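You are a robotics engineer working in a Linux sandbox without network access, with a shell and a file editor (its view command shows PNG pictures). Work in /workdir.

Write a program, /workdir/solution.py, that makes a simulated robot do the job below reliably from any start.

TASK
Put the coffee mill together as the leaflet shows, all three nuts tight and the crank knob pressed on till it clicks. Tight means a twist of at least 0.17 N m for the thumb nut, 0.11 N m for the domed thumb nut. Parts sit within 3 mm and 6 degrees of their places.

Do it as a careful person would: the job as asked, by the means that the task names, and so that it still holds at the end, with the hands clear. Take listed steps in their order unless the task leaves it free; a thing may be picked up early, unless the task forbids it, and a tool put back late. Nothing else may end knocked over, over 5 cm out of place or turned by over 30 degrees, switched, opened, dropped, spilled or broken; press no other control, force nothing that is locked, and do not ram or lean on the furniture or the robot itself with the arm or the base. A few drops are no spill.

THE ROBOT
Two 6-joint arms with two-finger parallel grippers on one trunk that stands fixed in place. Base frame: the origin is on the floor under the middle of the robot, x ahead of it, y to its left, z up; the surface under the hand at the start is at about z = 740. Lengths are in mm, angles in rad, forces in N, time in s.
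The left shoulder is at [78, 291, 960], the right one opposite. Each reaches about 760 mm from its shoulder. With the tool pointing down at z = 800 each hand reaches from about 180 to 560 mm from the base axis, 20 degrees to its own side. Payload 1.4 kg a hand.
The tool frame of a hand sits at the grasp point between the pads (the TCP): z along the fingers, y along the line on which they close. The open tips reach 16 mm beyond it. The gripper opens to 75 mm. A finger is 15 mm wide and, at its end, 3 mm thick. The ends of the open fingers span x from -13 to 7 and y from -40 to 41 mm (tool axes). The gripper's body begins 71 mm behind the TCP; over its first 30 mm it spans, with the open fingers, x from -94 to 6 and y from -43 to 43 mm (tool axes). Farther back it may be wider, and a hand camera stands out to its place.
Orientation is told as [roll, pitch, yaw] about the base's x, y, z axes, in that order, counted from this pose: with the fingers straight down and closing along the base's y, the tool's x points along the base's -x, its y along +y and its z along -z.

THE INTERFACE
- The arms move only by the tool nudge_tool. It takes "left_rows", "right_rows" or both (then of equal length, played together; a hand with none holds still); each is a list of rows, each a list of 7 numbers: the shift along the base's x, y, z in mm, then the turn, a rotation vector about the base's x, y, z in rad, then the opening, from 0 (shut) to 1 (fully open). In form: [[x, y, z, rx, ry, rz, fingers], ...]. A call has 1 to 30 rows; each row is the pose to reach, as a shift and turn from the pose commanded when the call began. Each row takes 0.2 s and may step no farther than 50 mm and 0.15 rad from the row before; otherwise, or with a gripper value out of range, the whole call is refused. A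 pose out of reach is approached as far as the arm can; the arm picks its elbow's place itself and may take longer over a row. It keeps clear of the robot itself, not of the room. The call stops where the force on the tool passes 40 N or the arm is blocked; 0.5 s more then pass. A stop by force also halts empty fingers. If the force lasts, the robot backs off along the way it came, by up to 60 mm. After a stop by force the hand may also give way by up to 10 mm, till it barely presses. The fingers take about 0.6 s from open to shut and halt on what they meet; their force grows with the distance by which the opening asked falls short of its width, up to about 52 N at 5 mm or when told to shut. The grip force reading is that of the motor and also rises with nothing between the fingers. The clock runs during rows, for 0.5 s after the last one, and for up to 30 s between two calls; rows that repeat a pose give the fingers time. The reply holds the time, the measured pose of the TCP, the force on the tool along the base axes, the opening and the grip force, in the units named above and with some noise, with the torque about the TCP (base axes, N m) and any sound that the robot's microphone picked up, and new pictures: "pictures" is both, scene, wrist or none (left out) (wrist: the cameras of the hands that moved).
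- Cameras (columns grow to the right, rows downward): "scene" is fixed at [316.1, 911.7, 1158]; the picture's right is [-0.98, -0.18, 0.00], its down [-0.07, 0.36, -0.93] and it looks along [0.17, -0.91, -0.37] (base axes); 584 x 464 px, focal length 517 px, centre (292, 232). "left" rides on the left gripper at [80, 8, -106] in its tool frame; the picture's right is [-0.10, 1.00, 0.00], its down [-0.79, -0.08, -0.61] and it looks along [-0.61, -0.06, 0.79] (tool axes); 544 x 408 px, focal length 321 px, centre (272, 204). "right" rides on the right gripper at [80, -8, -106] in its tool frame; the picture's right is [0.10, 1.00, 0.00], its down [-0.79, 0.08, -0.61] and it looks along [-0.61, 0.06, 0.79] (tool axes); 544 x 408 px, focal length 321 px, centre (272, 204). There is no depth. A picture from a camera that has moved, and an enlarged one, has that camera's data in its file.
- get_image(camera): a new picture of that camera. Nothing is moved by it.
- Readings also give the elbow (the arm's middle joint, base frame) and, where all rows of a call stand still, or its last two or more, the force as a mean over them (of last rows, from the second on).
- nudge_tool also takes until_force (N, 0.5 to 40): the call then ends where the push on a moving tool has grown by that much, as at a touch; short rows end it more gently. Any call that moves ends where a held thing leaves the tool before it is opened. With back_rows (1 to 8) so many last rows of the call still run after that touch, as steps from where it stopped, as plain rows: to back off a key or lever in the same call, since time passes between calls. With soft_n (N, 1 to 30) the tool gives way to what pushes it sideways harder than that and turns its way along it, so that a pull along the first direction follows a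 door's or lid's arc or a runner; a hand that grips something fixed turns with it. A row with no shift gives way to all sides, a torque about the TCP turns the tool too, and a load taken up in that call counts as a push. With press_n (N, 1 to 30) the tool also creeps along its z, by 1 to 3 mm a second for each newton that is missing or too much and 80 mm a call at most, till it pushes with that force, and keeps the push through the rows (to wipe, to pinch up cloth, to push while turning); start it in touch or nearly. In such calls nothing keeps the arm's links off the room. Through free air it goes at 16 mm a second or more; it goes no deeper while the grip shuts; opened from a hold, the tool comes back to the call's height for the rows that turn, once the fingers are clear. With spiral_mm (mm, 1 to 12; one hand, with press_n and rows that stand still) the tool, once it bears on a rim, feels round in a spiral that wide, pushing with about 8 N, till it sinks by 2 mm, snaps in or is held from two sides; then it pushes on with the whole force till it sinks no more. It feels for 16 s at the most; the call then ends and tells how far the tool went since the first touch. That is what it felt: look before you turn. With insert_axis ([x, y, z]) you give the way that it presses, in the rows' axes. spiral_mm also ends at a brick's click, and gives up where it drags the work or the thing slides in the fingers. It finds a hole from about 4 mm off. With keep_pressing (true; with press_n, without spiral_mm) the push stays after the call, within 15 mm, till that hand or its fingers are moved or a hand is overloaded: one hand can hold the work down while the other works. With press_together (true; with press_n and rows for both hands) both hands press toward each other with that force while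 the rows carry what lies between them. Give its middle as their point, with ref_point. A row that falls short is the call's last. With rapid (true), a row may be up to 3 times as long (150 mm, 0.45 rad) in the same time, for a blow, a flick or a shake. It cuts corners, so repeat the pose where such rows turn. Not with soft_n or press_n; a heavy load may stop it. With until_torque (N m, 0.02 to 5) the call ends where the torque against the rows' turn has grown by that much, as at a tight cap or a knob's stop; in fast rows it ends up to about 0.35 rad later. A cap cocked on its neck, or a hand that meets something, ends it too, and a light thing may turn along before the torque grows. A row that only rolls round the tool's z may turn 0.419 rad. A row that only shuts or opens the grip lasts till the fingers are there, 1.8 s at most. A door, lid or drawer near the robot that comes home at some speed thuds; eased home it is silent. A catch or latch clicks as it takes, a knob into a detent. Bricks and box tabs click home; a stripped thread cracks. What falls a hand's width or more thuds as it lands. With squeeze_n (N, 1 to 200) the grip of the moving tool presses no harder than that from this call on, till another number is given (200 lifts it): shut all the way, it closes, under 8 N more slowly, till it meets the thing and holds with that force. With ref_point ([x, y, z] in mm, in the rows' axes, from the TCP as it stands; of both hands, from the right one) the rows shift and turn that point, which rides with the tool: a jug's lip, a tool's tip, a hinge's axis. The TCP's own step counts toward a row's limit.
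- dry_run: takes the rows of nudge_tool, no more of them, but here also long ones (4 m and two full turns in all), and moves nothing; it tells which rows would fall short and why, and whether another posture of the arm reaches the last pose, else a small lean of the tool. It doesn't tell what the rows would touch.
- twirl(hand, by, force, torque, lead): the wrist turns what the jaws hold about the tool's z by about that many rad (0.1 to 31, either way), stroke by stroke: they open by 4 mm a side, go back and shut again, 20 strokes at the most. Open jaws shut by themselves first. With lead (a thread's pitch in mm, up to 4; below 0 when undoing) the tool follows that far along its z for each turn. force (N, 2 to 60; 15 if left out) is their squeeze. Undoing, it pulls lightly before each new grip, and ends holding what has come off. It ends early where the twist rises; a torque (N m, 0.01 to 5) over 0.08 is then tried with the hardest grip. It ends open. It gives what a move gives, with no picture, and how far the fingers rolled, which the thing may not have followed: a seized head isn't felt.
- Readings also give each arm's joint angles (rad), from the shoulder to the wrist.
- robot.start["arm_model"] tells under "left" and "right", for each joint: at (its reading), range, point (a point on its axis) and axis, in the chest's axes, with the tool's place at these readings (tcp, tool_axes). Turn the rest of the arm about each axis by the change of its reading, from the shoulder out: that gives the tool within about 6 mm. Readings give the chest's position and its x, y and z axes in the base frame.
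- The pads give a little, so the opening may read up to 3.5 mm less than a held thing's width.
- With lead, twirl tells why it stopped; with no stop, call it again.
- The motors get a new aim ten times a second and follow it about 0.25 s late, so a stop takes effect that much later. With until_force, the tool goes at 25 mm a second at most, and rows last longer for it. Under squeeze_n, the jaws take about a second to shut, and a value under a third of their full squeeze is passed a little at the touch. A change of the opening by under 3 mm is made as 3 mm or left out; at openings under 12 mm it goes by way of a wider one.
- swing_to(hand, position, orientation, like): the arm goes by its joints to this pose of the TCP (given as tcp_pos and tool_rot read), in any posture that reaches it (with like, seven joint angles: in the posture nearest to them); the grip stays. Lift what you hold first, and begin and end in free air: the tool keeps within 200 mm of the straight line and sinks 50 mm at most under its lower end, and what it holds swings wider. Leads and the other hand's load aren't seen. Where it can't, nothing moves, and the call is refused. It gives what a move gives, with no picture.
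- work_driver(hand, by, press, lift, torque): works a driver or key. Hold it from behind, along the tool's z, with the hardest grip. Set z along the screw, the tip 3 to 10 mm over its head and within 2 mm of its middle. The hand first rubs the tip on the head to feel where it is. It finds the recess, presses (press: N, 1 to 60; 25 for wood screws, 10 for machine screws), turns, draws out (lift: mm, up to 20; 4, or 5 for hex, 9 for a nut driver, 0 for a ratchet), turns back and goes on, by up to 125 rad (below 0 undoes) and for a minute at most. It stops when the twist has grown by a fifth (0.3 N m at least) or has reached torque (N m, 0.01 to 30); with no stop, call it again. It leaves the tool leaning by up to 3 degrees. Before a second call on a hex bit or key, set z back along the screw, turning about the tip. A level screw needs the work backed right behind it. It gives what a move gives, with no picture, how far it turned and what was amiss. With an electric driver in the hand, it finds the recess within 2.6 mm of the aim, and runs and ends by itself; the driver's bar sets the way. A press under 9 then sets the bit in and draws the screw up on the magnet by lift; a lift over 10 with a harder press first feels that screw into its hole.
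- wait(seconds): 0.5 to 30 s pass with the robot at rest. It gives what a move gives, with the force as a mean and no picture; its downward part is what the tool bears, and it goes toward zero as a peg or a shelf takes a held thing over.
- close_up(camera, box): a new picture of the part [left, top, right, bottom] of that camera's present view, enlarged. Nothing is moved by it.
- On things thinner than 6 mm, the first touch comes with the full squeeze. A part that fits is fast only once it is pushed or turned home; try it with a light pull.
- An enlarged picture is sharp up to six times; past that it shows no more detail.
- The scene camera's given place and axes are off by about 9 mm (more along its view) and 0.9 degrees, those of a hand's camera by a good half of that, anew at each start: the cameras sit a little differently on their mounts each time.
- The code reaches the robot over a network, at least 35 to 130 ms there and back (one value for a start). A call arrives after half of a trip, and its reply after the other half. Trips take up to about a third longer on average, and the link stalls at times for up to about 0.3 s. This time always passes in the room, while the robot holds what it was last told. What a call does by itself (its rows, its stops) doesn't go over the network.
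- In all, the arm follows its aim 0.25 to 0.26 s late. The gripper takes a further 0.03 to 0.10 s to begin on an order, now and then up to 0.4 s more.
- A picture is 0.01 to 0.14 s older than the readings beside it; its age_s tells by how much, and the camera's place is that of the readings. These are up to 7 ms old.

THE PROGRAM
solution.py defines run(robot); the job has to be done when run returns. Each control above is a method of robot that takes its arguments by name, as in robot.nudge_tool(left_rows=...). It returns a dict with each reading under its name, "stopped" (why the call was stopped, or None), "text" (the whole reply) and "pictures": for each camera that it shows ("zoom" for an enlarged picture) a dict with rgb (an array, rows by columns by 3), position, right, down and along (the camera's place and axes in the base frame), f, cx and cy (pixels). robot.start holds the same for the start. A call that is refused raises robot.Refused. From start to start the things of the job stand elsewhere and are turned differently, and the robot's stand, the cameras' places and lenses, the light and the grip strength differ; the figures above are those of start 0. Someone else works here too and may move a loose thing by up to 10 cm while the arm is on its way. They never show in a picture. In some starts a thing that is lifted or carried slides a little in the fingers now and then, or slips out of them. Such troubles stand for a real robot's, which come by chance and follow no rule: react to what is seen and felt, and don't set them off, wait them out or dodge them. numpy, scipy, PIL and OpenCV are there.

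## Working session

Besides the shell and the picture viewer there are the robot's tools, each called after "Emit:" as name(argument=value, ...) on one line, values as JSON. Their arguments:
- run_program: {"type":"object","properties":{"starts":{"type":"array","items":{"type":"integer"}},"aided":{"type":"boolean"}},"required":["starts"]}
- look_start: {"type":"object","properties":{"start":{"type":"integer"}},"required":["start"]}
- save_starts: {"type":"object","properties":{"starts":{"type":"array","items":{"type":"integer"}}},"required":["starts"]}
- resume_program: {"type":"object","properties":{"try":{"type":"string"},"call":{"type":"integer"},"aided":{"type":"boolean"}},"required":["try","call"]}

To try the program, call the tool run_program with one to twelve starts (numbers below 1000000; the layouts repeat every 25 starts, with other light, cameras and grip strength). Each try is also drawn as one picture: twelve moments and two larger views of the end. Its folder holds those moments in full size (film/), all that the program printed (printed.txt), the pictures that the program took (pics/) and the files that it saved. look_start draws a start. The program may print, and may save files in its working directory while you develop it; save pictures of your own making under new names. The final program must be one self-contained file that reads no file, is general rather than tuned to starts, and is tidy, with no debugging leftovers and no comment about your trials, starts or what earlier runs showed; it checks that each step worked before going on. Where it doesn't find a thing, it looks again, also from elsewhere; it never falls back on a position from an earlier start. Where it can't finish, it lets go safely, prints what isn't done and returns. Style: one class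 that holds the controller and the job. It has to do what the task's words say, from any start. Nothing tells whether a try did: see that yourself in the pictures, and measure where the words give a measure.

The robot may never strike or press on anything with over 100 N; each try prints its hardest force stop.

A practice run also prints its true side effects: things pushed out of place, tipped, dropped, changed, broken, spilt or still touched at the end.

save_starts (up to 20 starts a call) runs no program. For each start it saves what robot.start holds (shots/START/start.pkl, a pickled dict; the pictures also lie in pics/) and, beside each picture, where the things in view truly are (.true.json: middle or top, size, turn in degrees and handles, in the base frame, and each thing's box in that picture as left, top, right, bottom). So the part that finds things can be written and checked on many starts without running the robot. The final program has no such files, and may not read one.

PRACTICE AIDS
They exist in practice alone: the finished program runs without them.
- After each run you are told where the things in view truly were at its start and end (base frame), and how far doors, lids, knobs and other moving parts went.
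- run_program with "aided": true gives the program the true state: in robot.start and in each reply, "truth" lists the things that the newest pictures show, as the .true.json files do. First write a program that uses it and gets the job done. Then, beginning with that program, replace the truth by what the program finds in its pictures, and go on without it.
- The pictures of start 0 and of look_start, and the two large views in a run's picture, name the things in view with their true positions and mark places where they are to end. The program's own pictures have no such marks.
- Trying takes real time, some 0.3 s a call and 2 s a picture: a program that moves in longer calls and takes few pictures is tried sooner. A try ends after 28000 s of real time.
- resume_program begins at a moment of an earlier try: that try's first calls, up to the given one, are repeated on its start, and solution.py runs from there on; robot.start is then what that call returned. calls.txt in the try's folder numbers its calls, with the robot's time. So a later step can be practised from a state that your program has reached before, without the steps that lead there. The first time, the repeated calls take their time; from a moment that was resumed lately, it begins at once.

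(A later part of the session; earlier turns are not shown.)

```bash
cd /workdir && ls -la . src exp tools runs && wc -l src/*.py exp/*.py
```

```text
.:
total 96
drwxr-xr-x 11 agent agent  4096 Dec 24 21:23 .
drwxr-xr-x 22 root  root   4096 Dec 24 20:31 ..
drwxr-xr-x  2 agent agent  4096 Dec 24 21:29 exp
drwxr-xr-x  2 agent agent  4096 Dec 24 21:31 old
drwxr-xr-x  2 agent agent  4096 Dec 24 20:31 pics
drwxr-xr-x 16 agent agent  4096 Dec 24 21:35 runs
drwxr-xr-x 27 agent agent  4096 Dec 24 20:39 shots
-rw-r--r--  1 agent agent 48913 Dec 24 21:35 solution.py
drwxr-xr-x  2 agent agent  4096 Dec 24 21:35 src
drwxr-xr-x  3 agent agent  4096 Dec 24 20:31 start0
drwxr-xr-x  3 agent agent  4096 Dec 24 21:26 tools
drwxr-xr-x  2 agent agent  4096 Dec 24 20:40 viz

exp:
total 48
drwxr-xr-x  2 agent agent 4096 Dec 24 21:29 .
drwxr-xr-x 11 agent agent 4096 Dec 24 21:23 ..
-rw-r--r--  1 agent agent 1214 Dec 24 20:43 e1.py
-rw-r--r--  1 agent agent  899 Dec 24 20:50 e2.py
-rw-r--r--  1 agent agent  924 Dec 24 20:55 e3.py
-rw-r--r--  1 agent agent  908 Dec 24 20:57 e4.py
-rw-r--r--  1 agent agent 1653 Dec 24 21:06 e5.py
-rw-r--r--  1 agent agent 1671 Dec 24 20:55 jc.py
-rw-r--r--  1 agent agent 2307 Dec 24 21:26 p1.py
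-rw-r--r--  1 agent agent 1033 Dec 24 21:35 p2.py
-rw-r--r--  1 agent agent  989 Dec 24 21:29 p3.py
-rw-r--r--  1 agent agent 3136 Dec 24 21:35 ph.py

runs:
total 64
drwxr-xr-x 16 agent agent 4096 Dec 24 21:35 .
drwxr-xr-x 11 agent agent 4096 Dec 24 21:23 ..
drwxr-xr-x  3 agent agent 4096 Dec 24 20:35 002_start1
drwxr-xr-x  4 agent agent 4096 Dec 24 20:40 004_start1
drwxr-xr-x  4 agent agent 4096 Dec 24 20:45 005_start12
drwxr-xr-x  4 agent agent 4096 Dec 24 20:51 006_start1
drwxr-xr-x  4 agent agent 4096 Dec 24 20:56 007_start12
drwxr-xr-x  4 agent agent 4096 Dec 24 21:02 008_start1
drwxr-xr-x  4 agent agent 4096 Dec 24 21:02 008_start12
drwxr-xr-x  4 agent agent 4096 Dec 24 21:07 009_start13
drwxr-xr-x  4 agent agent 4096 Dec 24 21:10 009_start2
drwxr-xr-x  4 agent agent 4096 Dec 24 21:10 009_start6
drwxr-xr-x  4 agent agent 4096 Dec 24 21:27 010_start12
drwxr-xr-x  4 agent agent 4096 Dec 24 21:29 011_start12
drwxr-xr-x  4 agent agent 4096 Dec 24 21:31 012_start12
drwxr-xr-x  4 agent agent 4096 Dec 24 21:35 013_start12

src:
total 64
drwxr-xr-x  2 agent agent  4096 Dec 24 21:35 .
drwxr-xr-x 11 agent agent  4096 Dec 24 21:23 ..
-rw-r--r--  1 agent agent  8947 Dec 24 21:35 a_geom.py
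-rw-r--r--  1 agent agent  5474 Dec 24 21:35 b_arm.py
-rw-r--r--  1 agent agent 10561 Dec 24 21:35 c_vis.py
-rw-r--r--  1 agent agent 11310 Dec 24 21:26 d_core.py
-rw-r--r--  1 agent agent  3039 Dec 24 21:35 dev.py
-rw-r--r--  1 agent agent  5413 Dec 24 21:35 e_plan.py

tools:
total 52
drwxr-xr-x  3 agent agent 4096 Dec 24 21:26 .
drwxr-xr-x 11 agent agent 4096 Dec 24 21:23 ..
drwxr-xr-x  2 agent agent 4096 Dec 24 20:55 __pycache__
-rwxr-xr-x  1 agent agent  102 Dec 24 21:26 b.sh
-rw-r--r--  1 agent agent 2286 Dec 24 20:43 devbase.py
-rw-r--r--  1 agent agent 2546 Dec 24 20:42 kin.py
-rwxr-xr-x  1 agent agent   70 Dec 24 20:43 mk.sh
-rw-r--r--  1 agent agent  793 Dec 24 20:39 mont.py
-rw-r--r--  1 agent agent  980 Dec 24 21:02 plot.py
-rw-r--r--  1 agent agent 1023 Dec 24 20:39 tab.py
-rw-r--r--  1 agent agent 9632 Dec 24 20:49 vis.py
  233 src/a_geom.py
  119 src/b_arm.py
  206 src/c_vis.py
  212 src/d_core.py
   44 src/dev.py
  104 src/e_plan.py
   20 exp/e1.py
   17 exp/e2.py
   19 exp/e3.py
   18 exp/e4.py
   25 exp/e5.py
   31 exp/jc.py
   35 exp/p1.py
   15 exp/p2.py
   16 exp/p3.py
   43 exp/ph.py
 1157 total
```

```bash
cd /workdir && cat src/a_geom.py src/b_arm.py
```

```text
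"""Put the coffee mill together.

The parts are found by fitting their outlines to the hand cameras' pictures, and the same
pictures calibrate the arms.  Lengths are in mm, angles in rad, poses are 4 x 4 matrices.
"""
import functools
import itertools
import math
from types import SimpleNamespace as Record

import cv2
import numpy as np
from scipy.spatial import ConvexHull, cKDTree
from scipy.spatial.transform import Rotation

TABLE = 740.0
DEG = math.pi / 180


# ---------------------------------------------------------------- poses

def shift(x=0.0, y=0.0, z=0.0):
    pose = np.eye(4)
    pose[:3, 3] = x, y, z
    return pose


def turn(axis, angle):
    """A turn about the x, y or z axis (0, 1 or 2)."""
    i, j = (axis + 1) % 3, (axis + 2) % 3
    pose = np.eye(4)
    pose[i, i] = pose[j, j] = math.cos(angle)
    pose[j, i] = math.sin(angle)
    pose[i, j] = -pose[j, i]
    return pose


def placed(position, rotation):
    pose = shift(*position)
    pose[:3, :3] = rotation
    return pose


def standing(x, y, z, yaw=0.0):
    return shift(x, y, z) @ turn(2, yaw)


def inverse(pose):
    return placed(-pose[:3, :3].T @ pose[:3, 3], pose[:3, :3].T)


def carry(pose, points):
    return np.asarray(points, float) @ pose[:3, :3].T + pose[:3, 3]


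def displaced(pose, twist):
    """The pose after a shift and a turn about its own origin, both in the outer axes."""
    rotation = cv2.Rodrigues(np.array(twist[3:], float))[0]
    return placed(pose[:3, 3] + twist[:3], rotation @ pose[:3, :3])


def twist_between(start, end):
    rotation = Rotation.from_matrix(end[:3, :3] @ start[:3, :3].T).as_rotvec()
    return np.r_[end[:3, 3] - start[:3, 3], rotation]


def raised(pose, height):
    return shift(z=height) @ pose


def yaw_of(pose):
    return math.atan2(pose[1, 0] - pose[0, 1], pose[0, 0] + pose[1, 1])


def lean_of(pose):
    return math.acos(np.clip(pose[2, 2], -1, 1))


def upright(pose):
    return standing(*pose[:3, 3], yaw_of(pose))


def wrapped(angle, period=2 * math.pi):
    return (angle + period / 2) % period - period / 2


def length(vector):
    return float(np.linalg.norm(vector))


def both_axes(rotation):
    """Turns twists, where the rotation turns vectors."""
    return np.kron(np.eye(2), rotation)


def pointing(yaw=0.0, pitch=0.0, roll=0.0):
    """A hand's orientation: fingers down at zero, swung away from the camera by pitch."""
    return turn(2, yaw) @ turn(1, -pitch) @ turn(0, roll) @ turn(1, math.pi)


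# ---------------------------------------------------------------- solids

def box(x0, x1, y0, y1, z0, z1):
    return Record(round=False, low=np.array([x0, y0, z0], float), high=np.array([x1, y1, z1], float))


def lathe(profile, frame=np.eye(4), rims=None):
    """A solid of revolution from (radius, z) pairs; rims names those that are sharp edges."""
    r, z = np.array(profile, float).T
    return Record(round=True, r=r, z=z, frame=frame, rims=range(len(r)) if rims is None else rims)


def disc(radius, z0, z1, x=0.0, y=0.0):
    return lathe([(radius, z0), (radius, z1)], shift(x, y))


def inside(solid, points, margin):
    if not solid.round:
        return ((points > solid.low - margin) & (points < solid.high + margin)).all(-1)
    local = carry(inverse(solid.frame), points)
    z = local[..., 2]
    near = np.hypot(local[..., 0], local[..., 1]) < np.interp(z, solid.z, solid.r) + margin
    return near & (z > solid.z[0] - margin) & (z < solid.z[-1] + margin)


def filled(shape, points, margin=-0.15):
    result = np.zeros(points.shape[:-1], bool)
    for solid in shape.solids:
        result |= inside(solid, points, margin)
    for hole in shape.holes:
        result &= ~inside(hole, points, -margin)
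    return result


def segment(a, b, step):
    """Points along a straight edge, and its direction at each."""
    size = length(b - a)
    count = round(size / step)
    share = (np.arange(count) + 0.5) / max(count, 1)
    return a + (b - a) * share[:, None], np.tile((b - a) / max(size, 1e-9), (count, 1))


def circle(radius, z, step):
    angle = np.linspace(0, 2 * math.pi, max(12, int(2 * math.pi * radius / step)), endpoint=False)
    cos, sin = np.cos(angle), np.sin(angle)
    return np.c_[radius * cos, radius * sin, np.full(len(angle), z)], np.c_[-sin, cos, 0 * cos]


def solid_edges(solid, eye, step):
    """The sharp edges of a solid and, if an eye is given, its contours as seen from there."""
    if not solid.round:
        corners = [np.array(c) for c in itertools.product(*zip(solid.low, solid.high))]
        return [segment(a, b, step) for a, b in itertools.combinations(corners, 2) if (a != b).sum() == 1]
    r, z = solid.r, solid.z
    found = [circle(r[i], z[i], step) for i in solid.rims]
    if eye is not None:
        eye = carry(inverse(solid.frame), eye)
        for i in np.flatnonzero(np.diff(z) > 0.5):
            cos = (r[i] + (r[i + 1] - r[i]) / (z[i + 1] - z[i]) * (eye[2] - z[i])) / (length(eye[:2]) + 1e-6)
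            for side in (-1, 1) if abs(cos) < 1 else ():
                angle = math.atan2(eye[1], eye[0]) + side * math.acos(cos)
                out = np.array([math.cos(angle), math.sin(angle)])
                found.append(segment(np.r_[out * r[i], z[i]], np.r_[out * r[i + 1], z[i + 1]], step))
    return [(carry(solid.frame, p), d @ solid.frame[:3, :3].T) for p, d in found]


def shape_edges(shape, eye, step):
    found = [e for s in shape.solids for e in solid_edges(s, eye, step)]
    found += [e for s in shape.holes for e in solid_edges(s, None, step)]
    return np.concatenate([e[0] for e in found]), np.concatenate([e[1] for e in found])


def solid_skin(solid, step):
    """Points all over the surface of a solid."""
    def spread(a, b):
        return np.linspace(a, b, 2 + int(np.linalg.norm(np.subtract(b, a)) / step))
    if not solid.round:
        grid = np.stack(np.meshgrid(*map(spread, solid.low, solid.high)), -1).reshape(-1, 3)
        return grid[~inside(solid, grid, -0.01)]
    profile = np.c_[np.r_[0, solid.r, 0], np.r_[solid.z[0], solid.z, solid.z[-1]]]
    rings = [circle(r, z, step)[0] for a, b in zip(profile, profile[1:]) for r, z in spread(a, b)[1:]]
    return carry(solid.frame, np.concatenate(rings))


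def make_shape(solids, holes=(), step=4.0):
    shape = Record(solids=list(solids), holes=list(holes))
    skin = np.concatenate([solid_skin(s, step) for s in shape.solids + shape.holes])
    shape.skin = skin[filled(shape, skin, 0.05)]
    shape.low, shape.high = shape.skin.min(0), shape.skin.max(0)
    shape.middle = (shape.low + shape.high) / 2
    shape.reach = np.linalg.norm(shape.skin - shape.middle, axis=1).max() + 1
    shape.radius = np.linalg.norm(shape.skin[:, :2], axis=1).max()
    return shape


# ---------------------------------------------------------------- the mill's parts

STUDS = [(52.5, 52.5), (-52.5, -52.5)]
FRONTWARD = shift(z=23) @ turn(0, math.pi / 2)
CRANK_ARM = 84.5
SHAPES = {
    'case': make_shape(
        [box(-73, 73, -73, 73, 0.2, 8.8), box(-65, 65, -65, 65, 8.8, 89)]
        + [disc(2.9, 89, 107.5, *stud) for stud in STUDS],
        [box(-30.4, 30.4, -65, 32, 8.8, 51), disc(22.5, 74.5, 89), disc(5.7, 55, 74.5)], step=5),
    'drawer': make_shape(
        [box(-29, 29, -33, 62, 0.3, 39.5), box(-35, 35, -40, -33, 0.3, 46.3),
         lathe([(3.7, 40), (3.7, 53.5)], FRONTWARD), lathe([(8.5, 53.5), (8.5, 61.7)], FRONTWARD)],
        [box(-25, 25, -33, 58.5, 4, 39.5)]),
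    'ring': make_shape([disc(21.9, 0.3, 23.7)], [lathe([(14.4, 0.3), (14.4, 20.8), (17.5, 23.7)])]),
    'spindle': make_shape(
        [disc(4.9, 0.3, 17), lathe([(13.7, 17), (7.5, 37.3)]), disc(4.9, 37.3, 102.5),
         box(-3.4, 3.4, -3.4, 3.4, 102.5, 113.2), disc(3, 113.2, 129.6)], step=3),
    'hopper': make_shape(
        [box(-63, 63, -63, 63, 0.2, 3.5), lathe([(24.2, 3.5), (38.4, 40.2)])],
        [lathe([(20.3, 0.2), (35.3, 40.2)])] + [disc(3.6, 0.2, 3.5, *stud) for stud in STUDS]),
    'nut': make_shape([disc(7.9, 0.3, 12.4), disc(11, 12.4, 23.7)], [disc(3.2, 0.3, 23.7)], step=3),
    'lid': make_shape([disc(30, 0.3, 5.6), disc(39.5, 5.6, 9.2), disc(10.9, 9.2, 22)], [disc(5.5, 0.3, 22)]),
    'bush': make_shape([disc(9, 0.5, 9.5)], [disc(5.55, 0.5, 9.5)], step=3),
    'wheel': make_shape([disc(18, 0.5, 7.5)], [disc(5.55, 0.5, 7.5)]),
    'crank': make_shape(
        [disc(10.8, 0.3, 10), box(8, 79, -5.5, 5.5, 0.3, 6), disc(8.9, 0.3, 6.3, CRANK_ARM),
         disc(3.9, 6.3, 20.8, CRANK_ARM)], [box(-3.8, 3.8, -3.8, 3.8, 0.3, 10)], step=3),
    'washer': make_shape([disc(10, 0.5, 2.5)], [disc(3.55, 0.5, 2.5)], step=3),
    'dome': make_shape(
        [disc(12, 0.3, 14.4), lathe([(9.4, 14.4), (8.2, 18.5), (5, 22), (0.1, 23)], rims=[0])], step=3),
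    'knob': make_shape(
        [lathe([(9.1, 0.3), (8.5, 7), (13.7, 14), (15.3, 20), (14.6, 26), (10.9, 31), (7.6, 33.2)],
               rims=[0, 6])], step=3),
    'block': make_shape([box(-25, 25, -76, 24, 0.3, 25), box(-3.5, 3.5, -67, -37, 25, 33)]),
}


# ---------------------------------------------------------------- the arms

AXES = [2, 1, 1, 1, 0, 2]
LINKS = [shift(20, 0, 0), shift(0, 0, 264), shift(245, 0, 60), shift(0, 0, -74), np.eye(4),
         shift(-44, 0, -166.3) @ turn(1, math.pi)]
LOWEST = np.array([-2.5, -1.536, -1.536, -3.107, -1.536, -2.06])
HIGHEST = np.array([2.5, 2.059, 1.483, -0.035, 1.536, 2.06])
# How far a joint's aim must lead it, forward and backward, before friction lets it follow.
LEAD_UP = np.array([5.5, 16, 13, 7, 9.5, 8]) * 1e-3
LEAD_DOWN = np.array([5.5, 22, 13, 9, 9.5, 8]) * 1e-3
# Backlash between a joint's reading and its link; gravity takes up most of it in the middle joints.
PLAY = np.array([4, 0, 1, 1, 3, 2]) * 1e-3
# An arm's calibration: shift and tilt of its foot, zero of each joint, place of the camera.
CALIBRATION_MEAN = np.r_[0, 0, 0, 0, -0.015, np.zeros(12)]
CALIBRATION_SPREAD = np.r_[[6] * 3, [0.012] * 2, [0.03] * 6, [4.5] * 3, [0.005] * 3]


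def joint_frames(foot, angles):
    """The frame of each joint, and last that of the tool."""
    frames = [foot]
    for axis, angle, link in zip(AXES, angles, LINKS):
        frames.append(frames[-1] @ turn(axis, angle) @ link)
    return frames


def joint_angles(foot, tool):
    """The angles that put the tool at this pose, and how far they stay inside their range."""
    wrist = inverse(foot) @ tool @ inverse(LINKS[5])
    x, y, z = wrist[:3, 3]
    swing = math.atan2(y, x)
    r = turn(2, -swing) @ wrist
    pitch = math.atan2(r[0, 2], r[2, 2])
    out, up = math.hypot(x, y) - 20 + 74 * math.sin(pitch), z + 74 * math.cos(pitch)
    upper, fore, span = 264, math.hypot(245, 60), math.hypot(out, up)
    cos = (span ** 2 - upper ** 2 - fore ** 2) / (2 * upper * fore)
    bend = math.acos(max(-1, min(1, cos)))
    shoulder = math.atan2(out, up) - math.atan2(fore * math.sin(bend), upper + fore * math.cos(bend))
    elbow = bend - math.atan2(245, 60)
    angles = np.array([swing, shoulder, elbow, pitch - shoulder - elbow,
                       -math.asin(max(-1, min(1, r[1, 2]))), math.atan2(r[1, 0], r[1, 1])])
    room = min((angles - LOWEST).min(), (HIGHEST - angles).min(), (bend - 0.3) / 2)
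    return angles, room


def joint_effects(frames, point):
    """The twist of a point on the hand for a turn of each joint, as columns."""
    axes = np.array([f[:3, axis] for f, axis in zip(frames, AXES)])
    pivots = np.array([f[:3, 3] for f in frames[:6]])
    return np.r_[np.cross(axes, point - pivots).T, axes.T]


def rigid_effects(pivot, axes, point):
    """The twist of a point for shifts along, and turns about, axes through a pivot, as columns."""
    return np.block([[axes, np.cross(axes.T, point - pivot).T], [np.zeros((3, 3)), axes]])


def true_foot(arm):
    return displaced(arm.foot, np.r_[arm.calibration[:5], 0])


def camera_mount(arm):
    return displaced(arm.mount, arm.calibration[11:])


def link_angles(arm, readings, push):
    return readings + arm.calibration[5:11] - PLAY * push


def body_distance(points):
    """The least distance from the points to the robot's platform and the feet of its arms."""
    x, y, z = points[:, 0], np.abs(points[:, 1]), points[:, 2]
    platform = np.linalg.norm(np.maximum([x - 160, y - 430, z - 838], 0), axis=0)
    foot = np.linalg.norm(np.maximum([np.hypot(x - 60, y - 300) - 55, z - 973], 0), axis=0)
    return min(platform.min(), foot.min())


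@functools.lru_cache(maxsize=None)
def hand_hulls(opening):
    """The hand as convex pieces in the tool frame: corner points and face planes of each."""
    def slab(x0, x1, y0, y1, z0, z1):
        return list(itertools.product((x0, x1), (y0, y1), (z0, z1)))
    # Sections of a finger: z, far edge, and thickness at the near and at the far edge.
    sections = [(15.5, -4.5, 2.3, 2.3), (-12.7, -28, 7.5, 5), (-36, -50, 17, 8), (-49, -94, 23, 12),
                (-57, -94, 23, 23)]
    pieces = []
    for side in (-1, 1):
        for pair in zip(sections, sections[1:]):
            pieces.append([(x, side * (opening / 2 + w), z) for z, far, near_w, far_w in pair
                           for x, w in ((8, 0), (8, near_w), (far, 0), (far, far_w))])
    pieces += [slab(-96, 8, -44, 44, -90, -57), slab(-94, -10, -35, 35, -200, -90),
               slab(-10, 99, -24, 24, -126, -88)]
    return [Record(corners=np.array(p, float), planes=np.unique(ConvexHull(p).equations.round(5), axis=0))
            for p in pieces]


def hull_distance(hulls, points):
    """The least distance, or a little less, from the pieces to any of the points."""
    least = 60.0
    for hull in hulls:
        low, high = hull.corners.min(0) - least, hull.corners.max(0) + least
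        near = points[((points > low - 1) & (points < high + 1)).all(1)]
        if len(near):
            least = min(least, max(0.0, (near @ hull.planes[:, :3].T + hull.planes[:, 3]).max(1).min()))
    return least


def behind_hulls(hulls, points, eye, margin):
    """Which of the points one of the pieces hides from the eye."""
    hidden = np.zeros(len(points), bool)
    for hull in hulls:
        at_point = points @ hull.planes[:, :3].T + hull.planes[:, 3] - margin
        rate = hull.planes[:, :3] @ eye + hull.planes[:, 3] - margin - at_point
        crossing = -at_point / np.where(np.abs(rate) < 1e-9, 1e-9, rate)
        enter = np.where(rate < 0, crossing, 0).max(1)
        leave = np.where(rate >= 0, crossing, 1).min(1)
        hidden |= np.maximum(enter, 0) < np.minimum(leave, 1)
    return hidden
```

```bash
cd /workdir && cat src/c_vis.py src/d_core.py
```

```text
# ---------------------------------------------------------------- pictures

MARCH = np.r_[0.6, 1.2, 2, np.arange(3, 230, 2.5)]
FINGER_WIRE = np.array([(7.7, 2, 15.3), (7.7, 7.4, -12.7), (7.9, 22.4, -49.2), (8, 0, 15),
                        (-5.5, 0, 13.3), (-45.6, 1.8, -33.4)])


def make_view(picture, camera, tool, opening):
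    """A hand camera's picture, with the poses of the camera and of the hand that hides part of it."""
    rgb = np.asarray(picture['rgb'])
    image = cv2.GaussianBlur(np.sqrt(rgb.astype(np.float32) * 255 + 400), (0, 0), 0.7)
    return Record(rgb=rgb, image=image, f=picture['f'], centre=np.array([picture['cx'], picture['cy']]),
                  size=np.array(rgb.shape[1::-1]), camera=camera, tool=tool, opening=opening,
                  hulls=hand_hulls(round(opening))[:-1], field=None)


def project(view, points):
    local = carry(inverse(view.camera), points)
    return local[..., :2] / np.maximum(local[..., 2:], 1) * view.f + view.centre


def sight_lines(view, pixels):
    flat = (np.asarray(pixels, float) - view.centre) / view.f
    return np.concatenate([flat, np.ones(flat.shape[:-1] + (1,))], -1) @ view.camera[:3, :3].T


def on_level(view, pixels, z):
    lines = sight_lines(view, pixels)
    return view.camera[:3, 3] + lines * ((z - view.camera[2, 3]) / np.minimum(lines[..., 2:], -1e-3))


def sample(image, pixels):
    pixels = np.atleast_2d(pixels - 0.5).astype(np.float32)
    return cv2.remap(image, pixels[..., 0], pixels[..., 1], cv2.INTER_LINEAR, borderMode=cv2.BORDER_REPLICATE)


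def behind_shape(shape, pose, points, eye):
    back = inverse(pose)
    points = carry(back, points)
    lines = carry(back, eye) - points
    lines /= np.linalg.norm(lines, axis=1)[:, None]
    along = ((shape.middle - points) * lines).sum(1)
    miss = np.linalg.norm(points + lines * along[:, None] - shape.middle, axis=1)
    hidden = (miss < shape.reach) & (along > -shape.reach)
    if hidden.any():
        steps = np.maximum(along[hidden] - shape.reach, 0)[:, None] + MARCH[MARCH < 2 * shape.reach]
        hidden[hidden] = filled(shape, points[hidden, None] + lines[hidden, None] * steps[..., None]).any(1)
    return hidden


def in_sight(view, points, blockers):
    """Which points show in the picture, past the hand and the (shape, pose) pairs."""
    pixels = project(view, points)
    seen = ((pixels > 3) & (pixels < view.size - 3)).all(1)
    eye, back = view.camera[:3, 3], inverse(view.tool)
    seen[seen] = ~behind_hulls(view.hulls, carry(back, points[seen]), carry(back, eye), 0.7)
    for shape, pose in blockers:
        seen[seen] = ~behind_shape(shape, pose, points[seen], eye)
    return seen


def edge_normals(view, points, directions):
    """Where edge points lie in the picture, the edges' normals there, and the pixels per mm along them."""
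    pixels = project(view, points)
    along = (project(view, points + 0.05 * directions) - pixels) / 0.05
    stretch = np.linalg.norm(along, axis=1) + 1e-9
    return pixels, np.c_[-along[:, 1], along[:, 0]] / stretch[:, None], stretch


def outline(view, shape, pose, others=(), spacing=4.0):
    """The edge points of a shape that should show, about `spacing` pixels apart."""
    eye = view.camera[:3, 3]
    scale = view.f / length(carry(pose, shape.middle) - eye)
    points, directions = shape_edges(shape, carry(inverse(pose), eye), spacing / scale)
    points, directions = carry(pose, points), directions @ pose[:3, :3].T
    pixels, normals, stretch = edge_normals(view, points, directions)
    seen = stretch > 0.2 * scale
    seen[seen] = in_sight(view, points[seen], [(shape, pose), *others])
    return Record(points=points[seen], pixels=pixels[seen], normals=normals[seen], scale=scale)


def edges_across(view, pixels, normals, width):
    """The three strongest edges within `width` pixels along each normal: offsets and strengths."""
    steps = np.arange(-width - 2, width + 3)
    line = pixels[:, None] + normals[:, None] * steps[:, None]
    aside = np.c_[normals[:, 1], -normals[:, 0]][:, None]
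    profile = sum(sample(view.image, line + k * aside) for k in (-1.5, 0, 1.5)) / 3
    slope = np.linalg.norm(profile[:, 2:] - profile[:, :-2], axis=2) / 2
    before, here, after = slope[:, :-2], slope[:, 1:-1], slope[:, 2:]
    strength = np.where((here > before) & (here >= after), here, 0)
    offset = steps[2:-2] + 0.5 * (before - after) / np.minimum(before - 2 * here + after, -1e-6) * (strength > 0)
    best = np.argsort(-strength, 1)[:, :3]
    return np.take_along_axis(offset, best, 1), np.take_along_axis(strength, best, 1)


def pixel_effects(view, points, pixels, normals, origin):
    """How far each edge point moves along its normal for a twist about the origin."""
    depth = carry(inverse(view.camera), points)[:, 2:]
    slant = -((pixels - view.centre) / view.f * normals).sum(1)
    push = np.c_[normals, slant] * view.f / depth @ view.camera[:3, :3].T
    return np.c_[push, np.cross(points - origin, push)]


def match_edges(effects, offsets, strengths, stiffness, pull, width, blur):
    """The twist that best lays the edge points on edges, against a spring that holds the prior."""
    twist = np.zeros(effects.shape[1])
    rows = np.arange(len(effects))
    for spread in np.geomspace(max(width * 0.6, blur), max(width * 0.25, blur), 7):
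        miss = offsets - (effects @ twist)[:, None]
        fitness = np.clip((strengths - 1) / 8, 0, 1) ** 0.7 / (1 + (miss / spread) ** 2) ** 2
        best = fitness.argmax(1)
        weight = fitness[rows, best] / (2 * blur) ** 2
        information = effects.T @ (effects * weight[:, None])
        twist = np.linalg.solve(information + stiffness, effects.T @ (weight * offsets[rows, best]) + pull)
    hits = (np.abs(offsets - (effects @ twist)[:, None]) < 1.6 * blur) & (strengths > 2)
    return twist, information, hits.any(1)


def refine(view, shape, pose, spread, others=(), widths=(3, 1.5, 0.8), prior=None):
    """Fit a shape's pose to the picture, searching the given widths (mm) in turn.

    spread is the doubt, in the prior pose's own axes, of its three shifts and three turns.
    """
    prior = pose if prior is None else prior
    axes = both_axes(prior[:3, :3])
    stiffness = axes @ np.diag(np.array(spread, float) ** -2) @ axes.T
    for width in widths:
        edge = outline(view, shape, pose, others)
        if len(edge.points) < 10:
            return Record(pose=pose, support=0.0, count=0, information=np.zeros((6, 6)))
        width, blur = max(2, round(width * edge.scale)), max(0.75, 0.22 * edge.scale)
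        effects = pixel_effects(view, edge.points, edge.pixels, edge.normals, pose[:3, 3])
        twist, information, hits = match_edges(effects, *edges_across(view, edge.pixels, edge.normals, width),
                                               stiffness, stiffness @ twist_between(pose, prior), width, blur)
        pose = displaced(pose, twist)
    return Record(pose=pose, support=hits.mean(), count=len(hits), information=information)


def edge_field(image, blur):
    """Edge direction at each pixel as a double angle, of length near one at any clear edge."""
    dx, dy = cv2.Sobel(image, cv2.CV_32F, 1, 0) / 8, cv2.Sobel(image, cv2.CV_32F, 0, 1) / 8
    cos, sin = (dx * dx - dy * dy).sum(2), (2 * dx * dy).sum(2)
    return cv2.GaussianBlur(np.dstack([cos, sin]) / (np.hypot(cos, sin) + 12)[..., None], (0, 0), blur)


def doubled(normals):
    return np.c_[normals[:, 0] ** 2 - normals[:, 1] ** 2, 2 * normals[:, 0] * normals[:, 1]]


def seek(view, shape, pose, radius, others=()):
    """Slide a shape across the line of sight, by up to `radius` mm, to where it best meets edges."""
    edge = outline(view, shape, pose, others)
    if len(edge.points) < 10:
        return pose
    if view.field is None:
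        view.field = edge_field(view.image, max(1.2, 0.4 * edge.scale))
    reach = int(radius * edge.scale) + 1
    field = np.pad(view.field, ((reach, reach), (reach, reach), (0, 0)))
    score = np.zeros((2 * reach + 1, 2 * reach + 1), np.float32)
    for (u, v), direction in zip(edge.pixels.astype(int), doubled(edge.normals).astype(np.float32)):
        score += field[v:v + 2 * reach + 1, u:u + 2 * reach + 1] @ direction
    step = np.array(cv2.minMaxLoc(score)[3]) - reach
    depth = carry(inverse(view.camera), edge.points)[:, 2].mean()
    return shift(*view.camera[:3, :2] @ step * depth / view.f) @ pose


def finger_edges(opening, camera_y):
    """Points on the fingers' edges that the hand's own camera sees, with their directions."""
    found = []
    for side in (-1, 1):
        wire = FINGER_WIRE * (1, side, 1) + (0, side * opening / 2, 0)
        runs = [(0, 1), (1, 2)] + [(3, 4), (4, 5)] * int(side * camera_y < opening / 2 - 6)
        found += [segment(0.93 * wire[a] + 0.07 * wire[b], 0.13 * wire[a] + 0.87 * wire[b], 1.5) for a, b in runs]
    return np.concatenate([f[0] for f in found]), np.concatenate([f[1] for f in found])


def fit_mount(views, mount):
    """Where the camera sits on the hand, from pictures of its fingers at several openings."""
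    wires = [finger_edges(view.opening, mount[1, 3]) for view in views]
    grid = np.stack(np.meshgrid(*[np.arange(-14, 14.1, 1.0)] * 3), -1).reshape(-1, 3)
    score = -(grid ** 2).sum(1) / 100
    for view, (points, directions) in zip(views, wires):
        view.camera = mount
        normals = edge_normals(view, points[::2], directions[::2])[1]
        seen = sample(edge_field(view.image, 1.2), project(view, points[::2] - grid[:, None]))
        score += (seen * doubled(normals)).sum((1, 2))
    twist = np.r_[grid[score.argmax()], 0, 0, 0]
    stiffness = np.diag(CALIBRATION_SPREAD[11:] ** -2)
    for width in (4, 3, 2, 2):
        parts = []
        for view, (points, directions) in zip(views, wires):
            view.camera = displaced(mount, twist)
            pixels, normals, _ = edge_normals(view, points, directions)
            parts.append((-pixel_effects(view, points, pixels, normals, view.camera[:3, 3]),
                          *edges_across(view, pixels, normals, width)))
        step, information, hits = match_edges(*map(np.concatenate, zip(*parts)), stiffness, -stiffness @ twist,
                                              width, 0.75)
        twist = twist + step
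    return Record(twist=twist, information=information, support=hits.mean())


def loosened(information, spread):
    """The information that is left of a fit when errors of this size come on top."""
    return np.linalg.solve(np.eye(6) + information @ np.diag(np.square(spread)), information)


# ---------------------------------------------------------------- the controller and the job

class Setback(Exception):
    """A step did not work out."""


class MillBuilder:
    def __init__(self, robot):
        self.robot = robot
        self.arms = [self.make_arm(side, sign) for side, sign in (('left', 1), ('right', -1))]
        self.things = {}
        self.shots = []
        self.heard = ''
        self.take_readings(robot.start)
        for arm in self.arms:
            arm.aim = arm.readings.copy()
            arm.asked = arm.opening

    def make_arm(self, side, sign):
        along = np.array([-0.6092, -0.06 * sign, 0.7908])
        right = np.array([-0.098 * sign, 0.9952, 0])
        axes = Rotation.from_matrix(np.c_[right, np.cross(along, right), along]).as_matrix()
        foot = np.add(self.robot.start['arm_model'][side]['point'][0], self.robot.start['chest position'])
        return Record(side=side, sign=sign, foot=shift(foot[0], foot[1], self.robot.start['chest position'][2]),
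                      mount=placed((80, 8 * sign, -106), axes), calibration=CALIBRATION_MEAN.copy(),
                      push=np.zeros(6), lost=False, fingers=None, held=None, grasp=None)

    # ------------------------------------------------------------ talking to the robot

    def call(self, control, **arguments):
        reply = getattr(self.robot, control)(**arguments)
        self.take_readings(reply)
        return reply

    def take_readings(self, reply):
        self.heard += reply.get('text', '')
        for arm in self.arms:
            if f'{arm.side}_tcp_pos' in reply:
                rotation = Rotation.from_euler('xyz', reply[f'{arm.side}_tool_rot']).as_matrix()
                tool = placed(reply[f'{arm.side}_tcp_pos'], rotation) @ pointing()
                arm.readings = joint_angles(arm.foot, tool)[0]
                arm.opening = reply[f'{arm.side}_opening']

    def angles(self, arm):
        return link_angles(arm, arm.readings, arm.push)

    def hand(self, arm, angles=None):
        """The hand's true pose, as far as the calibration knows it."""
        return joint_frames(true_foot(arm), self.angles(arm) if angles is None else angles)[-1]

    def other(self, arm):
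        return self.arms[arm is self.arms[0]]

    # ------------------------------------------------------------ moving

    def drive(self, arm, path, opening=None, touching=False, rest=1, **options):
        """Lead the links through a list of joint angles, allowing for friction and backlash.

        opening is one width (mm) for the whole way or one for each step.
        """
        openings = np.broadcast_to(arm.asked if opening is None else opening, len(path))
        last, aim, aims = self.angles(arm), arm.aim, []
        origin, push, way = arm.readings.copy(), arm.push.copy(), np.zeros(6)
        expected = arm.readings
        for target, width in zip(path, openings):
            moving = np.abs(target - last) > 4e-4
            back = moving & (np.sign(target - last) == -way)
            origin[back], push[back] = expected[back], way[back]
            way = np.where(moving, np.sign(target - last), way)
            last = np.where(moving, target, last)
            expected = np.where(moving, target - arm.calibration[5:11] + way * PLAY, expected)
            goal = np.where(moving, expected + np.where(way > 0, LEAD_UP, -LEAD_DOWN), aim)
            step = twist_between(joint_frames(arm.foot, aim)[-1], joint_frames(arm.foot, goal)[-1])
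            count = 1 + int(max(length(step[:3]) / 46, length(step[3:]) / 0.14))
            aims += [(aim + (goal - aim) * (i + 1) / count, width) for i in range(count)]
            aim = goal
        aims += aims[-1:] * rest
        for first in range(0, len(aims), 30):
            reply = self.send(arm, aims[first:first + 30], **options)
            if reply['stopped']:
                break
        arm.push = np.clip(push + (arm.readings - origin) / np.maximum(PLAY, 1e-4), -1, 1)
        if reply['stopped']:
            arm.aim, arm.lost = arm.readings.copy(), True
        elif not touching:
            arm.aim = arm.aim + np.abs(way) * (arm.readings - expected) * (1.0 if arm.lost else 0.5)
            arm.lost = False
        return reply

    def send(self, arm, aims, **options):
        start = joint_frames(arm.foot, arm.aim)[-1]
        rows = [twist_between(start, joint_frames(arm.foot, aim)[-1]).tolist() + [float(np.clip(width / 75, 0, 1))]
                for aim, width in aims]
        reply = self.call('nudge_tool', **{f'{arm.side}_rows': rows}, **options)
        arm.aim, arm.asked = aims[-1]
        return reply

    def line(self, arm, start, end, pace=25.0):
        """Joint angles along the straight way between two poses of the hand, or None if out of reach."""
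        twist = twist_between(start, end)
        count = 1 + int(max(length(twist[:3]) / pace, length(twist[3:]) / 0.1))
        solved = [joint_angles(true_foot(arm), displaced(start, twist * (i + 1) / count)) for i in range(count)]
        return [angles for angles, _ in solved] if min(room for _, room in solved) > -0.01 else None

    def go(self, arm, goal, pace=25.0, **options):
        path = self.line(arm, self.hand(arm), goal, pace)
        if path is None:
            raise Setback(f'the {arm.side} hand cannot reach its goal')
        return self.drive(arm, path, **options)

    def grip(self, arm, opening, **options):
        return self.send(arm, [(arm.aim, opening)], **options)

    def nudge(self, arm, point, goal, joints):
        """Joint angles that bring a point of the hand to the goal by the given joints alone."""
        angles = self.angles(arm)
        frames = joint_frames(true_foot(arm), angles)
        place = carry(frames[-1], point)
        effects = joint_effects(frames, place)[:len(goal), joints]
        angles[joints] += np.linalg.lstsq(effects, goal - place[:len(goal)], rcond=None)[0]
        return angles

    def settle(self, arm, goal, point=(0, 0, 0), tolerance=0.5):
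        """Bring the hand to the goal, and a point of it exactly over its place there."""
        target = carry(goal, point)
        for _ in range(6):
            hand = self.hand(arm)
            miss = target - carry(hand, point)
            if length(miss[:2]) > 3.5 or abs(miss[2]) > 2 or length(twist_between(hand, goal)[3:]) > 0.025:
                self.go(arm, goal)
            elif length(miss[:2]) > tolerance:
                self.drive(arm, [self.nudge(arm, point, target[:2], [3, 4])])
            else:
                break

    # ------------------------------------------------------------ looking

    def look(self, arm, points=None, picture=None):
        """A new view from the hand's camera, enlarged to the given points if there are any."""
        if picture is None and points is None:
            picture = self.call('get_image', camera=arm.side)['pictures'][arm.side]
        elif picture is None:
            wide = self.robot.start['pictures'][arm.side]
            lens = Record(camera=self.hand(arm) @ camera_mount(arm), f=wide['f'], centre=(wide['cx'], wide['cy']))
            size = np.array(np.shape(wide['rgb'])[1::-1])
            pixels = np.clip(project(lens, points), 0, size)
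            half = size / 2 * np.clip((np.ptp(pixels, axis=0) / size).max(), 0.2, 1)
            middle = np.clip((pixels.min(0) + pixels.max(0)) / 2, half, size - half)
            window = [int(v) for v in (*(middle - half), *(middle + half))]
            picture = self.call('close_up', camera=arm.side, box=window)['pictures']['zoom']
        axes = Rotation.from_matrix(np.array([picture[k] for k in ('right', 'down', 'along')]).T).as_matrix()
        arm.readings = joint_angles(arm.foot, placed(picture['position'], axes) @ inverse(arm.mount))[0]
        hand = self.hand(arm)
        view = make_view(picture, hand @ camera_mount(arm), hand, arm.opening)
        view.shot = Record(arm=arm, readings=arm.readings.copy(), push=arm.push.copy(), slop=np.zeros(6), sightings=[])
        return view

    def note(self, view, thing, fit):
        """Keep a sighting of a thing that stands still, for the calibration."""
        axes = both_axes(view.camera[:3, :3])
        information = loosened(axes.T @ fit.information @ axes, [0.25, 0.25, 0.8, 0.003, 0.003, 0.002])
        view.shot.sightings.append((thing.anchor, inverse(view.camera) @ fit.pose, information))
        if not any(shot is view.shot for shot in self.shots):
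            self.shots.append(view.shot)

    def calibrate(self):
        """Adjust the arms' calibrations and the things' places until all sightings agree."""
        anchors = list({id(s[0]): s[0] for shot in self.shots for s in shot.sightings}.values())
        columns, size = {}, 0
        for group, count in ((self.arms, 17), (anchors, 3), (self.shots, 6)):
            for item in group:
                columns[id(item)], size = np.arange(size, size + count), size + count
        for tolerance in (1e4, 300, 30, 12, 12):
            normal, pull = np.eye(size) * 1e-6, np.zeros(size)

            def hold(index, stiffness, miss):
                normal[np.ix_(index, index)] += stiffness
                pull[index] -= stiffness @ miss

            for arm in self.arms:
                hold(columns[id(arm)], np.diag(CALIBRATION_SPREAD ** -2), arm.calibration - CALIBRATION_MEAN)
                if arm.fingers:
                    hold(columns[id(arm)][11:], arm.fingers.information, arm.calibration[11:] - arm.fingers.twist)
            for shot in self.shots:
                arm = shot.arm
                hold(columns[id(shot)], np.eye(6) / 0.0017 ** 2, shot.slop)
                frames = joint_frames(true_foot(arm), link_angles(arm, shot.readings, shot.push) + shot.slop)
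                camera = frames[-1] @ camera_mount(arm)
                axes = both_axes(camera[:3, :3])
                for anchor, relative, information in shot.sightings:
                    seen = camera @ relative
                    if anchor.round:
                        anchor.pose = standing(*anchor.pose[:3, 3], yaw_of(seen))
                    miss = twist_between(anchor.pose, seen)
                    joints = joint_effects(frames, seen[:3, 3])
                    effects = np.c_[rigid_effects(frames[0][:3, 3], np.eye(3), seen[:3, 3])[:, :5], joints,
                                    rigid_effects(camera[:3, 3], frames[-1][:3, :3], seen[:3, 3]),
                                    -np.eye(6)[:, [0, 1, 5]], joints]
                    weight = axes @ information @ axes.T
                    weight /= 1 + miss @ weight @ miss / tolerance
                    index = np.r_[columns[id(arm)], columns[id(anchor)], columns[id(shot)]]
                    normal[np.ix_(index, index)] += effects.T @ weight @ effects
                    pull[index] -= effects.T @ weight @ miss
            step = np.linalg.solve(normal, pull)
            for arm in self.arms:
                arm.calibration = arm.calibration + step[columns[id(arm)]]
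            for shot in self.shots:
                shot.slop = shot.slop + step[columns[id(shot)]]
            for anchor in anchors:
                x, y, yaw = step[columns[id(anchor)]]
                anchor.pose = displaced(anchor.pose, np.array([x, y, 0, 0, 0, 0 if anchor.round else yaw]))
```

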